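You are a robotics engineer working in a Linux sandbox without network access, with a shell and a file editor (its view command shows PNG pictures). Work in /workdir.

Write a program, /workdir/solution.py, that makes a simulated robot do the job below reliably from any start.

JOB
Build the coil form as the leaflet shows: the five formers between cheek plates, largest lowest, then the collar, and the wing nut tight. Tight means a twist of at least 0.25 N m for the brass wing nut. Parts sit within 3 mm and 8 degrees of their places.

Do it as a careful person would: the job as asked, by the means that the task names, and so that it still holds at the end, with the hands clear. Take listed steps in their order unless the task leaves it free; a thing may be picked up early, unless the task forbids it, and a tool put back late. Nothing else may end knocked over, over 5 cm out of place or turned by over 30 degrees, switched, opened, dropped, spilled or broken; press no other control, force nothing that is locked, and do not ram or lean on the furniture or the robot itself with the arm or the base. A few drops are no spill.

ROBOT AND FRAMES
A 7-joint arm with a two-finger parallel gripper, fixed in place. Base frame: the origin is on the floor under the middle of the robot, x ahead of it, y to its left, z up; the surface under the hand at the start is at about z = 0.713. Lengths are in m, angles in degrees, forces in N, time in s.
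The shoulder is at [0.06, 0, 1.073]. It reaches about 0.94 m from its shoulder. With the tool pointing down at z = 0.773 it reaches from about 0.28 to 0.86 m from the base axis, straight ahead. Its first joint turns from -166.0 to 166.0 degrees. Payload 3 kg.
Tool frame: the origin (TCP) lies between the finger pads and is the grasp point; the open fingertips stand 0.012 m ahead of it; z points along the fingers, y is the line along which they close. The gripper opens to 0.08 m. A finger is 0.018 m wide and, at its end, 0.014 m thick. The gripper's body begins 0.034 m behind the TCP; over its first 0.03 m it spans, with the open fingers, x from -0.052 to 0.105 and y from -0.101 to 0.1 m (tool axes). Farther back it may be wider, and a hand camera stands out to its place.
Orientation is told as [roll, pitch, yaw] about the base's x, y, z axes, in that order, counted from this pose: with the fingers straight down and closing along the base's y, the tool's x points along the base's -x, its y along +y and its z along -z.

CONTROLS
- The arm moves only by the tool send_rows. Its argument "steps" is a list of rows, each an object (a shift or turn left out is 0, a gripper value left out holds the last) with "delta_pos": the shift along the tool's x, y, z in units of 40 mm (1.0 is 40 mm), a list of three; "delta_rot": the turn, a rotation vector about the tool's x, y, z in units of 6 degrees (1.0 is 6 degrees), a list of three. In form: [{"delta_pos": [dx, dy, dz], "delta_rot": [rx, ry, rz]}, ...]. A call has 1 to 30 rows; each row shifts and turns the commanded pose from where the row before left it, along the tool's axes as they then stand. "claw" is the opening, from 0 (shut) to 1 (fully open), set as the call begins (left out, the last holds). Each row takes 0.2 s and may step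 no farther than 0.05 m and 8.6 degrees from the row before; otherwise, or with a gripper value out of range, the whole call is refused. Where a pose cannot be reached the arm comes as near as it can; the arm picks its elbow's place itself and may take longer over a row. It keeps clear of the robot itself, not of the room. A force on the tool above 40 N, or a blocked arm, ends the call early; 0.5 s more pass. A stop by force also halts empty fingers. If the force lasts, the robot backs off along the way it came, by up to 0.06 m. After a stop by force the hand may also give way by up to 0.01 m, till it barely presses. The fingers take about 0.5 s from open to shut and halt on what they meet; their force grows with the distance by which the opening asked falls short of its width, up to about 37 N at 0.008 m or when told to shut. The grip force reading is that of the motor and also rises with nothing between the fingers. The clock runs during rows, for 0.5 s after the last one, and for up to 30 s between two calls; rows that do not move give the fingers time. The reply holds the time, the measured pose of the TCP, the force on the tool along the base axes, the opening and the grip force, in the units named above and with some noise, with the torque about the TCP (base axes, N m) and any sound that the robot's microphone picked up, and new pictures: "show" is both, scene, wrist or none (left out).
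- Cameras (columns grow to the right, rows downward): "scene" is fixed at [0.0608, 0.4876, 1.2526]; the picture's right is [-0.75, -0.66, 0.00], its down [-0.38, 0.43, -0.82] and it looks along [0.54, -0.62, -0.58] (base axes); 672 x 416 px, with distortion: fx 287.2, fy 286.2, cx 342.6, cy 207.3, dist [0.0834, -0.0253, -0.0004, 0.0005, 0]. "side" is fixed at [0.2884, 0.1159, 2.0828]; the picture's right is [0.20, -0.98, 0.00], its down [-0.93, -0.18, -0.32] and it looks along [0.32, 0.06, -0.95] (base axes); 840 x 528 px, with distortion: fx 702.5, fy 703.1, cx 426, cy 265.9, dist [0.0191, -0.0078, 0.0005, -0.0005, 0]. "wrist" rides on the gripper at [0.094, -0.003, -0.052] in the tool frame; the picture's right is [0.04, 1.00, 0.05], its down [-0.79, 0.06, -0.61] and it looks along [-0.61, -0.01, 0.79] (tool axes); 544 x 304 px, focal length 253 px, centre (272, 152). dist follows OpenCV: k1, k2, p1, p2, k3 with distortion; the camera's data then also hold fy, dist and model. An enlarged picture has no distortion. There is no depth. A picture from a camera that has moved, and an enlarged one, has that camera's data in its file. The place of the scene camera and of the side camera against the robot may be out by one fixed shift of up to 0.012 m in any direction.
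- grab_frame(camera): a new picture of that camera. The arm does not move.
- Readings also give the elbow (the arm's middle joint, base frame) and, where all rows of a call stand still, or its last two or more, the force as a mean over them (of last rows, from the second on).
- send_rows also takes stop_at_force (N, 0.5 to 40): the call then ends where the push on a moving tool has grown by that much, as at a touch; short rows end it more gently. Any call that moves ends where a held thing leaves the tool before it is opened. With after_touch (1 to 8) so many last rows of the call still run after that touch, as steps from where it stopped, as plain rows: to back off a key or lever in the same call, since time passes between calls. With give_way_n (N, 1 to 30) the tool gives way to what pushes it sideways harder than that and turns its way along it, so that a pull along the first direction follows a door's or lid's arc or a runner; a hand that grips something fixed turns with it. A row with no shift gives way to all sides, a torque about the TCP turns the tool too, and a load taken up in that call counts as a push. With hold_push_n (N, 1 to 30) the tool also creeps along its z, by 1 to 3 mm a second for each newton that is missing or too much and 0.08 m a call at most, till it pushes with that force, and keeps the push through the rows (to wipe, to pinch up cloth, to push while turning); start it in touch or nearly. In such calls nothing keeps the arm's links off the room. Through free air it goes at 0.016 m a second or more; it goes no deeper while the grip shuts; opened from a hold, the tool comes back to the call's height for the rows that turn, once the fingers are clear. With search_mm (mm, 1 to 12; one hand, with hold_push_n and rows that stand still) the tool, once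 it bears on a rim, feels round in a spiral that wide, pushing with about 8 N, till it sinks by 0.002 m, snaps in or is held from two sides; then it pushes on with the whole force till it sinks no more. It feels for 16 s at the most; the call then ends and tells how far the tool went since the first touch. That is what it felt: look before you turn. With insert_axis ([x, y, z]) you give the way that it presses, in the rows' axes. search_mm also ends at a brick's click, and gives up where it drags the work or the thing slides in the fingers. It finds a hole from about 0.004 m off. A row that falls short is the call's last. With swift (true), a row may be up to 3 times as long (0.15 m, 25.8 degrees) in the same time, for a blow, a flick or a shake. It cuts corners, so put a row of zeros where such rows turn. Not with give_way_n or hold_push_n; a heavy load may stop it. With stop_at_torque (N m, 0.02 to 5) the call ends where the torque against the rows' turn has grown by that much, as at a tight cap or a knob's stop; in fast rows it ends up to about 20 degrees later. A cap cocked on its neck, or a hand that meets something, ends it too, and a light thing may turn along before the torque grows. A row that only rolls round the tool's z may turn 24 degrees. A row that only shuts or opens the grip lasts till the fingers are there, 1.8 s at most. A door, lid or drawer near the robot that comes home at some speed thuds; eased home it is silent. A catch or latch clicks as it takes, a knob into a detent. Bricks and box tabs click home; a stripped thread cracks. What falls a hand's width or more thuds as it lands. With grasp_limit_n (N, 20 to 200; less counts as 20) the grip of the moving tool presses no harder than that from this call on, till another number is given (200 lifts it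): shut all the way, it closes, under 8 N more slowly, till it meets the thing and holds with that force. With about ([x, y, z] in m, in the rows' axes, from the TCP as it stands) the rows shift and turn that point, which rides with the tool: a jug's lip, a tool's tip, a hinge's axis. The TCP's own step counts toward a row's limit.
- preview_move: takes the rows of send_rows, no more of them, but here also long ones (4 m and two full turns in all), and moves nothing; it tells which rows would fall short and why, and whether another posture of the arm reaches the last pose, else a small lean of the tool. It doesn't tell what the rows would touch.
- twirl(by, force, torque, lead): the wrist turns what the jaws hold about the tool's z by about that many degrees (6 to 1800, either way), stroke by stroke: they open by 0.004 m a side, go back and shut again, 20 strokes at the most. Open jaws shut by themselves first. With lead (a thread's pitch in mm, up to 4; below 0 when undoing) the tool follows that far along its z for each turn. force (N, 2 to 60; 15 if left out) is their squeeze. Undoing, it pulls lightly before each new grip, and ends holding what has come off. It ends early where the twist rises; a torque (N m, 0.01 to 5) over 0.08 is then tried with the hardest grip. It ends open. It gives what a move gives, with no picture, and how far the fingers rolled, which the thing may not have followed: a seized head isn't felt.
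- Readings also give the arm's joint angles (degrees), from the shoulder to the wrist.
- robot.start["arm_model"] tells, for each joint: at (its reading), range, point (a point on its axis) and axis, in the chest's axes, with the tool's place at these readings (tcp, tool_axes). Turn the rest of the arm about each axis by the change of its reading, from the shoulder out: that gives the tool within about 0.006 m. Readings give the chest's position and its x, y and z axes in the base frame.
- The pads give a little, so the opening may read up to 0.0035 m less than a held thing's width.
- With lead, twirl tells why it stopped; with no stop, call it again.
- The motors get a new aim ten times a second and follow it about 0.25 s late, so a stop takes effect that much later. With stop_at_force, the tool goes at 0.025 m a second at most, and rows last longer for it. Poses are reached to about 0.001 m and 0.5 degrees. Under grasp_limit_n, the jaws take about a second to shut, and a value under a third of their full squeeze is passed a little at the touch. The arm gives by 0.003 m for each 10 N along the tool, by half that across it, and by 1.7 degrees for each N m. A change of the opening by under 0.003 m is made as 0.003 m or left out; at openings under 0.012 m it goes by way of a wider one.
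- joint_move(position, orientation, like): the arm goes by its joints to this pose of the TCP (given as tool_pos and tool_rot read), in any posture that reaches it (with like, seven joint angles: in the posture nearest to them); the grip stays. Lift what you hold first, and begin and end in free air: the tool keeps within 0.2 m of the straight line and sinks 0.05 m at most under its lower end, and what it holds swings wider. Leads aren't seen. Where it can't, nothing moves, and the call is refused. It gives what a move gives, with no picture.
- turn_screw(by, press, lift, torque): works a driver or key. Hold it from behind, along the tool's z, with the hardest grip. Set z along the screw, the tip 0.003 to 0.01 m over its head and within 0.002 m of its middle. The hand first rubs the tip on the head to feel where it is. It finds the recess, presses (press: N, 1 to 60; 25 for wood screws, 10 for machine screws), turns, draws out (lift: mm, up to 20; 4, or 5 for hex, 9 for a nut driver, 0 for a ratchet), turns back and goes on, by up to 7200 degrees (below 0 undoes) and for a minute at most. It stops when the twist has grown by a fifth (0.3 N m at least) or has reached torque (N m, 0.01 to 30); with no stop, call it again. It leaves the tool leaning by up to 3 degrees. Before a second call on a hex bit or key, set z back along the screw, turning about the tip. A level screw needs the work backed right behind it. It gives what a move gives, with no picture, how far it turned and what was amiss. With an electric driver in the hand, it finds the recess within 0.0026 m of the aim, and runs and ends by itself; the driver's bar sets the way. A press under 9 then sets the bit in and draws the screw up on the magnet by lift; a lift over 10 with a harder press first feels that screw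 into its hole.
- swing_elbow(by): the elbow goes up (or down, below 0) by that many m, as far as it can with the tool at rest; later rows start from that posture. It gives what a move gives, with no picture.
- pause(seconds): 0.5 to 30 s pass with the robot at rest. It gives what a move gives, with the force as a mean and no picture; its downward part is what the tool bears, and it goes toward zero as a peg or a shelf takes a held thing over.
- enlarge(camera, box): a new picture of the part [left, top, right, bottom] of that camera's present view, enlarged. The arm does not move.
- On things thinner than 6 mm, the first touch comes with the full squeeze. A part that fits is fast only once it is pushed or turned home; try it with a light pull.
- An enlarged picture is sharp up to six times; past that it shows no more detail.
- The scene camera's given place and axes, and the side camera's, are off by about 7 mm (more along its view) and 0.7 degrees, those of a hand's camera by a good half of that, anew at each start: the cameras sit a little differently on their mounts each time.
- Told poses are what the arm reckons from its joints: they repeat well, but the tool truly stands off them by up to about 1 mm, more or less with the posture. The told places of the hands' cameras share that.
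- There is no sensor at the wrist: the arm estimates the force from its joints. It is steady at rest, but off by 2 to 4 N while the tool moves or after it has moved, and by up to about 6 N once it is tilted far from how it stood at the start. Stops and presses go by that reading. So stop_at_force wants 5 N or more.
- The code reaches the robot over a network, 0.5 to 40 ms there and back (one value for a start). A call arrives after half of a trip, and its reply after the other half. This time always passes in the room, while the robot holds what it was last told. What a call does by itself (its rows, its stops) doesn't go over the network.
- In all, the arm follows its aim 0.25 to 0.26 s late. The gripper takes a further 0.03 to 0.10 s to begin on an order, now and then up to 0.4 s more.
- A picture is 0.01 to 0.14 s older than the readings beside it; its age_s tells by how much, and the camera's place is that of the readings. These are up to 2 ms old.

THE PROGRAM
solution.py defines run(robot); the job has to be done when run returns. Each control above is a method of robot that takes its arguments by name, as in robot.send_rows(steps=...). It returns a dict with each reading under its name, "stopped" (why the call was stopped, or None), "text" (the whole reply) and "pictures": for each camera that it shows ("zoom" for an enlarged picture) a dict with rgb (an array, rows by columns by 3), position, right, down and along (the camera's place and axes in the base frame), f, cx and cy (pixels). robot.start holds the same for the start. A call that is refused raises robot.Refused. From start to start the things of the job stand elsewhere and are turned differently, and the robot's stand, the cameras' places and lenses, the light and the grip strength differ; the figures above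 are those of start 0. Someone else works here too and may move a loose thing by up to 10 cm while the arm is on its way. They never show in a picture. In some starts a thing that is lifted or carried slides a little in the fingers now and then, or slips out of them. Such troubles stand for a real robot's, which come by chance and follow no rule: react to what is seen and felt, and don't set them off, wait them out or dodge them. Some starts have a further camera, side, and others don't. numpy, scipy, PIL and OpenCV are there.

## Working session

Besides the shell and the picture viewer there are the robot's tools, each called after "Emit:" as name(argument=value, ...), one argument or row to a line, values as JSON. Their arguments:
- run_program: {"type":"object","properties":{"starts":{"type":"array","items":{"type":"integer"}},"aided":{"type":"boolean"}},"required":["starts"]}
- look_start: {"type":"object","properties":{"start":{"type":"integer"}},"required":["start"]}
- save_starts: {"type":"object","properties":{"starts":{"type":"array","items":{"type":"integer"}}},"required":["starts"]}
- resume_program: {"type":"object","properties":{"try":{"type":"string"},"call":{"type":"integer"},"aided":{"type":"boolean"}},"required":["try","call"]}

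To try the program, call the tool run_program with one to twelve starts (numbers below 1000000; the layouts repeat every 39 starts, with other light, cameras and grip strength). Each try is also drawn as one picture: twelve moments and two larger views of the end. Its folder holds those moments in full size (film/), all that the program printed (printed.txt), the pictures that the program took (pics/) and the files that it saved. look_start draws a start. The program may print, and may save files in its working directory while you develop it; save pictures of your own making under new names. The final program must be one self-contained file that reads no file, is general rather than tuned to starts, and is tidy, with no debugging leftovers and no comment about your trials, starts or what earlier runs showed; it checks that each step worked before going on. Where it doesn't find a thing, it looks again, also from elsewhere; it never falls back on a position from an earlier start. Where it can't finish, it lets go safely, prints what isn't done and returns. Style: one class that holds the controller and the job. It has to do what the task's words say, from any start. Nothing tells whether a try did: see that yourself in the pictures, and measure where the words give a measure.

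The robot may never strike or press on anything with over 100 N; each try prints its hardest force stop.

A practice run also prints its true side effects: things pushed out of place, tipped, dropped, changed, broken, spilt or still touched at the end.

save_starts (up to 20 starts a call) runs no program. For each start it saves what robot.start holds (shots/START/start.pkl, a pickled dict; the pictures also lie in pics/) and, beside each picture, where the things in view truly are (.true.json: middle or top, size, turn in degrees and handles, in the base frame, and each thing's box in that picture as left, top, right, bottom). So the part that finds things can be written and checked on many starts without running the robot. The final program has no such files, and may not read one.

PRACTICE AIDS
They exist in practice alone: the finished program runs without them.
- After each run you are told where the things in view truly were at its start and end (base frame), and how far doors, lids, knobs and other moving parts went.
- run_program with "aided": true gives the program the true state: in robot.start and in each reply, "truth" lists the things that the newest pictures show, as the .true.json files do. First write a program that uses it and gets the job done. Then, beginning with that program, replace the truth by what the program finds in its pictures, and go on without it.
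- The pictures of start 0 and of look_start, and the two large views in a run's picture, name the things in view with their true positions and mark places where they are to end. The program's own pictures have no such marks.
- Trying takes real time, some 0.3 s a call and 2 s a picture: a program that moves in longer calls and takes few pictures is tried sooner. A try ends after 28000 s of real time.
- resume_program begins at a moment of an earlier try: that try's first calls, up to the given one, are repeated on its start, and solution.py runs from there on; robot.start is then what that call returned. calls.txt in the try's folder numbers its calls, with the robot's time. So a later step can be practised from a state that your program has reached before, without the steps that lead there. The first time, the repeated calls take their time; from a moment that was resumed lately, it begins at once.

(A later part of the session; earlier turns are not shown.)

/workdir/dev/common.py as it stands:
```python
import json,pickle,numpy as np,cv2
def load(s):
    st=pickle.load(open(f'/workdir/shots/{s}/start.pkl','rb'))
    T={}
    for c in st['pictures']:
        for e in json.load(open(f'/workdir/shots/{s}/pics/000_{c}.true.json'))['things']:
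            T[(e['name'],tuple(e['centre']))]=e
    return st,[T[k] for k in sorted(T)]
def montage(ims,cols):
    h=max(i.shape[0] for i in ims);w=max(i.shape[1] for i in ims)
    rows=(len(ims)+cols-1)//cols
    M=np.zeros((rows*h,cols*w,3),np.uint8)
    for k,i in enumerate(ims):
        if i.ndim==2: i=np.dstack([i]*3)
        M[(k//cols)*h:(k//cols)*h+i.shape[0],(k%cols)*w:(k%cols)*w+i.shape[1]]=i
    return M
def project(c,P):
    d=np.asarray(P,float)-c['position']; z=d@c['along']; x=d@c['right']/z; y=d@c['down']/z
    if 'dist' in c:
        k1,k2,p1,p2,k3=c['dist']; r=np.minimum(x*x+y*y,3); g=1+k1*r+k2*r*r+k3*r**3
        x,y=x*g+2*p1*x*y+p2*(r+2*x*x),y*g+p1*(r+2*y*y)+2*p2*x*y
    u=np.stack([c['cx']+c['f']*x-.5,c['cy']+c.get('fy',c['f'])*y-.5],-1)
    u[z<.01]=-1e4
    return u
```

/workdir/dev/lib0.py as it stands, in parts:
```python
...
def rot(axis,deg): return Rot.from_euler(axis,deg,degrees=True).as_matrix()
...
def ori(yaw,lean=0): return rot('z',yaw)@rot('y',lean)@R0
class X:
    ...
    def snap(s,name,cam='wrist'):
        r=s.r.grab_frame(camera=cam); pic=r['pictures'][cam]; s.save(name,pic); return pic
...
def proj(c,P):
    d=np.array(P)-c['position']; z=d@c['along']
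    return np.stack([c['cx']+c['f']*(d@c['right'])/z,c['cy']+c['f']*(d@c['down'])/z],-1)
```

View /workdir/dev/a.png

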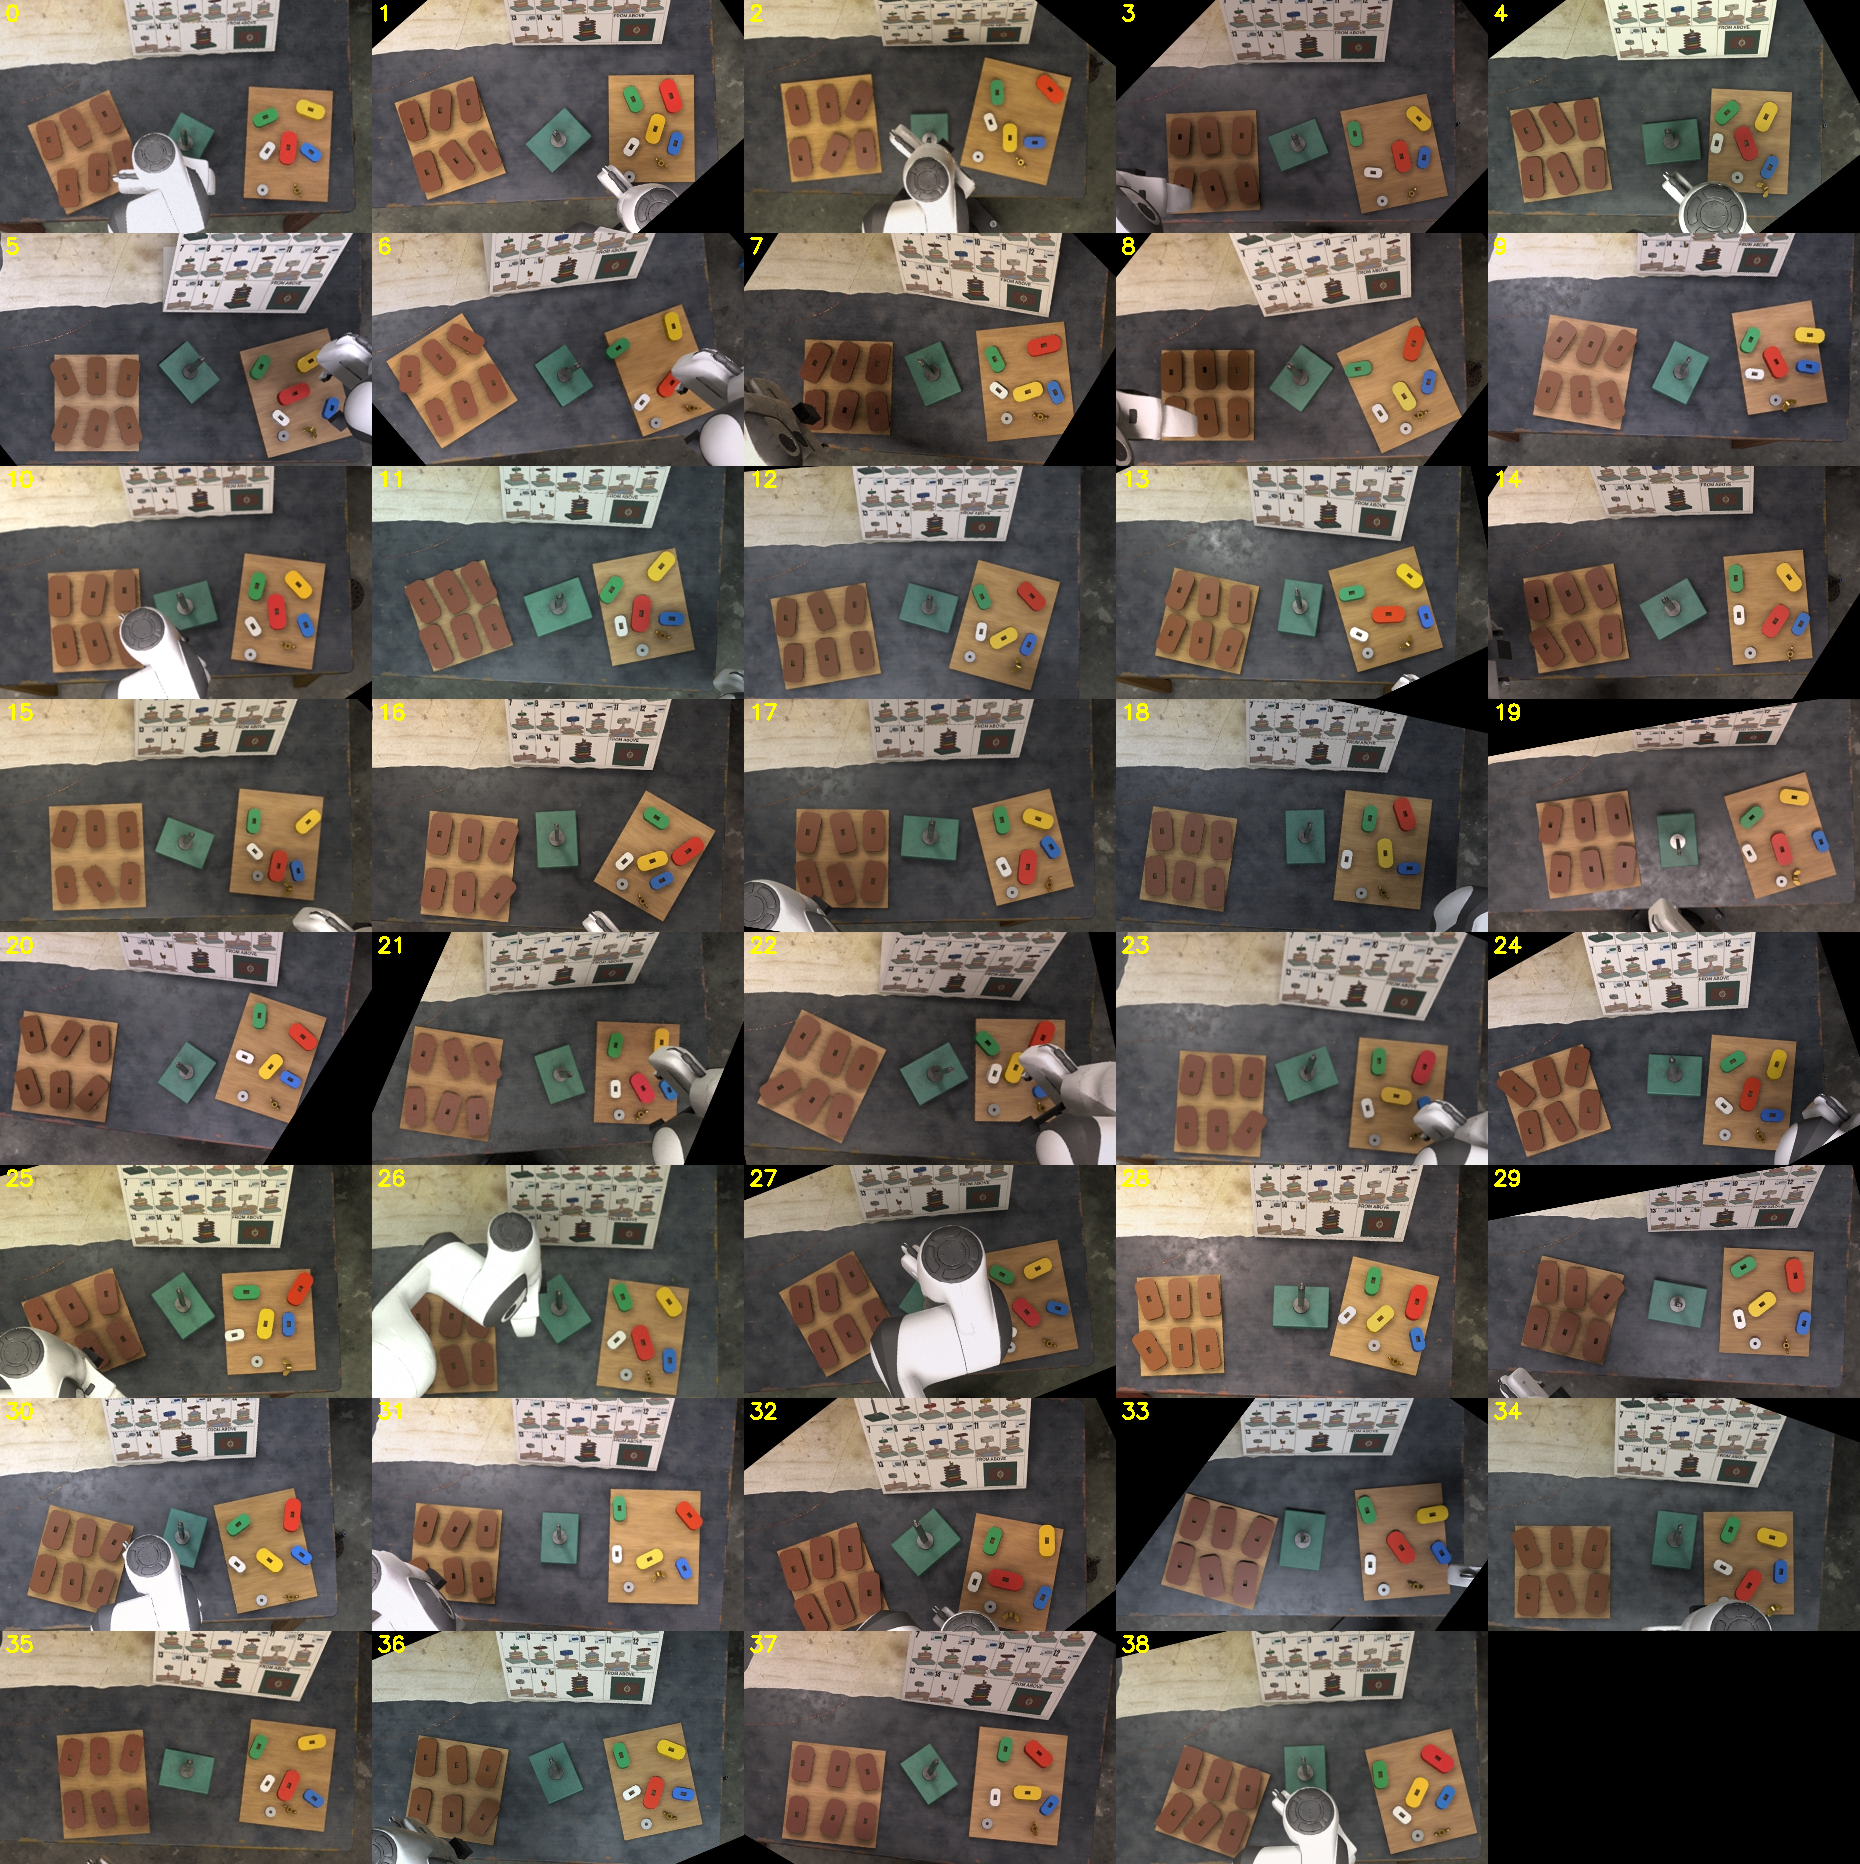

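```bash
cd /workdir && cat > dev/clear.py <<'E'
import sys;sys.path.insert(0,'dev')
from common import *
def sd(e,P):
    a=np.radians(e['yaw']); R=np.array([[np.cos(a),np.sin(a)],[-np.sin(a),np.cos(a)]])
    q=(P-e['centre'][:2])@R.T; w,l=e['size'][:2]
    r=min(w,l)*(.3 if 'plate' in e['name'] else .45 if 'former' in e['name'] else .5)
    d=np.abs(q)-[w/2-r,l/2-r]
    return np.linalg.norm(np.maximum(d,0),axis=-1)+np.minimum(d.max(-1),0)-r
def clear(e,others):
    a=np.radians(e['yaw']); R=np.array([[np.cos(a),np.sin(a)],[-np.sin(a),np.cos(a)]])
    w,l=e['size'][:2]; m=l/2-w*(.3 if 'plate' in e['name'] else .45)-.002
    best=(-1,0)
    for d in np.linspace(-m,m,21):
        P=np.array([[s*(w/2+t),d+x] for s in(-1,1) for t in (0,.007,.014) for x in np.linspace(-.009,.009,7)])@R+e['centre'][:2]
        c=min([sd(o,P).min() for o in others]+[.05]); best=max(best,(c,d))
    return best
for s in range(39):
    st,T=load(s)
    a=np.array([e for e in T if 'arbor' in e['name']][0]['centre'])
    F=sorted([e for e in T if 'coil former' in e['name']],key=lambda e:-e['size'][1]); rest=[e for e in T if 'nut' in e['name'] or 'collar' in e['name']]
    P=[e for e in T if 'plate' in e['name']]
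    dmin=min(np.hypot(*(e['centre']-a)[:2]) for e in F+P+rest)
    o=['%.0f'%(clear(e,F[i+1:]+rest)[0]*1e3) for i,e in enumerate(F)]
    pl=[]
    while len(P)>1:
        c=[clear(e,[x for x in P if x is not e])[0] for e in P]; pl.append('%.0f'%(max(c)*1e3)); P.pop(int(np.argmax(c)))
    print(s,' '.join(o),'| plates',' '.join(pl),'| nearest to post %.3f'%dmin)
E
python3 dev/clear.py
cat >> dev/lib0.py <<'E'
class Y(X):
    """tracks the commanded pose"""
    def __init__(s,robot):
        X.__init__(s,robot); s.cp,s.cR=s.p,s.R; s.data=[]
    def yawrel(s,p,R):
        az=np.degrees(np.arctan2(p[1],p[0]-.06)); y=np.degrees(np.arctan2(-R[0,1],R[1,1]))
        return (y-az+135)%360-135+az
    def rows(s,p,R,step=.045,ang=8,n=None):
        p0,Ra=s.cp,s.cR
        dy=s.yawrel(p,R)-s.yawrel(p0,Ra)
        rv=Rot.from_matrix((rot('z',dy)@Ra).T@R).as_rotvec(); d=np.array(p)-p0
        n=n or int(max(1,np.ceil(np.linalg.norm(d)/step),np.ceil(np.hypot(np.degrees(np.linalg.norm(rv)),dy)/ang)))
        Rs=[rot('z',dy*i/n)@Ra@Rot.from_rotvec(rv*i/n).as_matrix() for i in range(n+1)]
        return [dict(delta_pos=(a.T@d/n/.04).tolist(),delta_rot=(np.degrees(Rot.from_matrix(a.T@b).as_rotvec())/6).tolist()) for a,b in zip(Rs,Rs[1:])]+[{}]
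    def go(s,p,R=None,**kw):
        R=s.cR if R is None else R
        r=X.go(s,p,R,**kw); s.cp,s.cR=np.array(p,float),R
        if r['stopped'] or np.linalg.norm(s.p-p)>.004:
            print('   SHORT',r['text'].split('\n')[-1][:300]); s.cp,s.cR=s.p,s.R
        return r
    def save(s,name,pic):
        d=dict(pic); d['tool_pos']=s.last['tool_pos']; d['tool_rot']=s.last['tool_rot']; d['q']=s.last['joint angles']; d['name']=name; d['grip']=s.last['grip_width']
        s.data.append(d)
    def zoom(s,name,base,P,rad,cam='wrist'):
        u=proj(base,P); z=(np.array(P)-base['position'])@base['along']; h=min(152,base['f']*rad/z); w=h*544/304
        u=np.clip(u,[w,h],[544-w,304-h])
        pic=s.r.enlarge(camera=cam,box=[max(0,u[0]-w),max(0,u[1]-h),u[0]+w,u[1]+h])['pictures']['zoom']; s.save(name,pic); return pic
E
cat dev/lib0.py > solution.py; cat >> solution.py <<'E'
def run(robot):
    x=Y(robot)
    T=robot.start['truth']
    g=lambda n:[e for e in T if n in e['name']]
    w=robot.start['pictures']['wrist']; cam=x.R.T@(w['position']-x.p); al=x.R.T@w['along']
    def view(name,C,yawrel,lean,dist,rads):
        az=np.degrees(np.arctan2(C[1],C[0]-.06)); R=ori(az+yawrel,lean)
        p=np.array(C)-R@(cam+al*dist)
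        pv=robot.preview_move(steps=x.rows(p,R,step=.1,ang=20))['text']
        if 'short' in pv: print(name,'r %.2f'%np.hypot(C[0]-.06,C[1]),yawrel,lean,dist,pv); return
        x.go(p,R); b=x.snap(name)
        for i,(P,r) in enumerate(rads): x.zoom(name+'z%d'%i,b,P,r)
        return b
    def up():
        x.go([x.cp[0],x.cp[1],max(.92,x.cp[2])],quiet=True)
    a=g('arbor')[0]; A=np.array(a['centre']); top=A.copy(); top[2]=a['foot_top_z'][1]-.012; A[2]=a['foot_top_z'][0]+.025
    print(robot.preview_move(steps=[{}]))
    view('arbhigh',A,0,10,.42,[])
    for i,(yr,le,di) in enumerate([(0,0,.3),(-80,0,.27),(0,20,.25),(80,0,.27),(170,0,.27),(170,20,.25)]):
        b=view('arb%d'%i,A,yr,le,di,[(A,.1),(top,.03)])
    for n,rad in [('plate',.16),('coil former',.16)]:
        C=np.mean([e['centre'] for e in g(n)+(g('nut')+g('collar') if n!='plate' else [])],0)
        up()
        for i,(yr,le,di) in enumerate([(170,15,.3),(90,20,.3),(0,10,.3)]): view(n[:4]+'s%d'%i,C,yr,le,di,[(C,rad)])
        e=min(g(n),key=lambda e:abs(np.hypot(e['centre'][0]-.06,e['centre'][1])-.58)+5*max(0,.24-np.hypot(*(e['centre']-A)[:2]))); C=np.array(e['centre']); print(e)
        for i,(yr,le,di) in enumerate([(0,0,.15),(-90,0,.15),(0,30,.15),(90,0,.15),(180,0,.15),(90,30,.15),(0,10,.22)]):
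            view(n[:4]+'%d'%i,C,yr,le,di,[(C,e['size'][1]*.6)])
    for n in ['collar','nut']:
        C=np.array(g(n)[0]['centre'])
        for i,(yr,le,di) in enumerate([(0,0,.13),(0,30,.13),(90,10,.13)]):
            if np.hypot(*(C-A)[:2])<.2: di=.26
            view(n+'%d'%i,C,yr,le,di,[(C,.032)])
    for c in [0,.3,.6]:
        x.last=robot.send_rows(steps=[{}],claw=c); b=x.snap('fing%d'%(c*10)); x.zoom('fing%dz'%(c*10),b,x.p,.02+c*.02)
    pickle.dump(dict(pics=x.data,truth=T),open('data.pkl','wb'))
E
```

```text
0 5 50 44 50 50 | plates 22 21 21 50 18 | nearest to post 0.172
1 47 19 50 50 43 | plates 24 16 17 50 14 | nearest to post 0.199
2 50 8 50 40 50 | plates 36 33 35 50 19 | nearest to post 0.141
3 19 50 50 50 44 | plates 27 27 29 50 17 | nearest to post 0.156
4 29 48 50 50 50 | plates 28 22 50 19 14 | nearest to post 0.124
5 36 50 50 50 26 | plates 34 33 23 50 22 | nearest to post 0.168
6 39 50 50 50 29 | plates 45 33 50 25 20 | nearest to post 0.165
7 50 27 50 50 50 | plates 29 22 19 50 18 | nearest to post 0.153
8 50 25 50 50 50 | plates 26 23 22 50 21 | nearest to post 0.160
9 19 36 50 50 50 | plates 32 29 50 25 22 | nearest to post 0.178
10 26 50 50 45 50 | plates 24 20 50 16 14 | nearest to post 0.173
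11 22 50 50 17 50 | plates 13 10 50 5 5 | nearest to post 0.154
12 50 23 50 49 50 | plates 38 38 50 31 29 | nearest to post 0.149
13 50 50 50 50 30 | plates 23 22 19 50 18 | nearest to post 0.146
14 25 50 50 50 50 | plates 28 22 22 50 17 | nearest to post 0.180
15 5 50 50 26 42 | plates 30 39 50 29 24 | nearest to post 0.160
16 50 9 50 50 34 | plates 37 27 18 50 16 | nearest to post 0.147
17 19 39 50 50 50 | plates 34 33 20 50 19 | nearest to post 0.155
18 45 38 50 50 50 | plates 21 21 14 50 14 | nearest to post 0.129
19 39 50 50 50 50 | plates 31 31 27 50 25 | nearest to post 0.159
20 49 9 50 43 50 | plates 49 41 50 45 32 | nearest to post 0.163
21 22 50 50 50 50 | plates 33 32 27 50 26 | nearest to post 0.158
22 50 24 50 27 50 | plates 40 34 26 50 10 | nearest to post 0.164
23 50 50 50 50 50 | plates 35 21 15 50 12 | nearest to post 0.153
24 36 50 50 37 49 | plates 41 38 50 37 23 | nearest to post 0.160
25 50 16 50 50 50 | plates 40 24 20 50 19 | nearest to post 0.163
26 23 50 50 41 50 | plates 26 22 14 50 8 | nearest to post 0.179
27 27 50 50 50 11 | plates 21 17 50 16 12 | nearest to post 0.151
28 50 36 50 50 50 | plates 31 19 13 50 3 | nearest to post 0.128
29 50 50 50 50 50 | plates 38 20 15 50 9 | nearest to post 0.173
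30 50 36 50 50 50 | plates 25 20 19 50 17 | nearest to post 0.158
31 50 12 50 25 50 | plates 34 21 22 50 10 | nearest to post 0.165
32 42 50 50 50 46 | plates 23 15 50 11 9 | nearest to post 0.174
33 42 43 50 50 50 | plates 34 27 35 50 17 | nearest to post 0.122
34 27 50 50 50 50 | plates 36 34 32 50 27 | nearest to post 0.154
35 16 50 50 36 50 | plates 29 28 21 50 19 | nearest to post 0.158
36 13 50 50 38 50 | plates 34 27 27 50 23 | nearest to post 0.185
37 50 48 50 50 50 | plates 35 31 29 50 27 | nearest to post 0.169
38 34 27 50 50 50 | plates 20 20 16 50 13 | nearest to post 0.162
```

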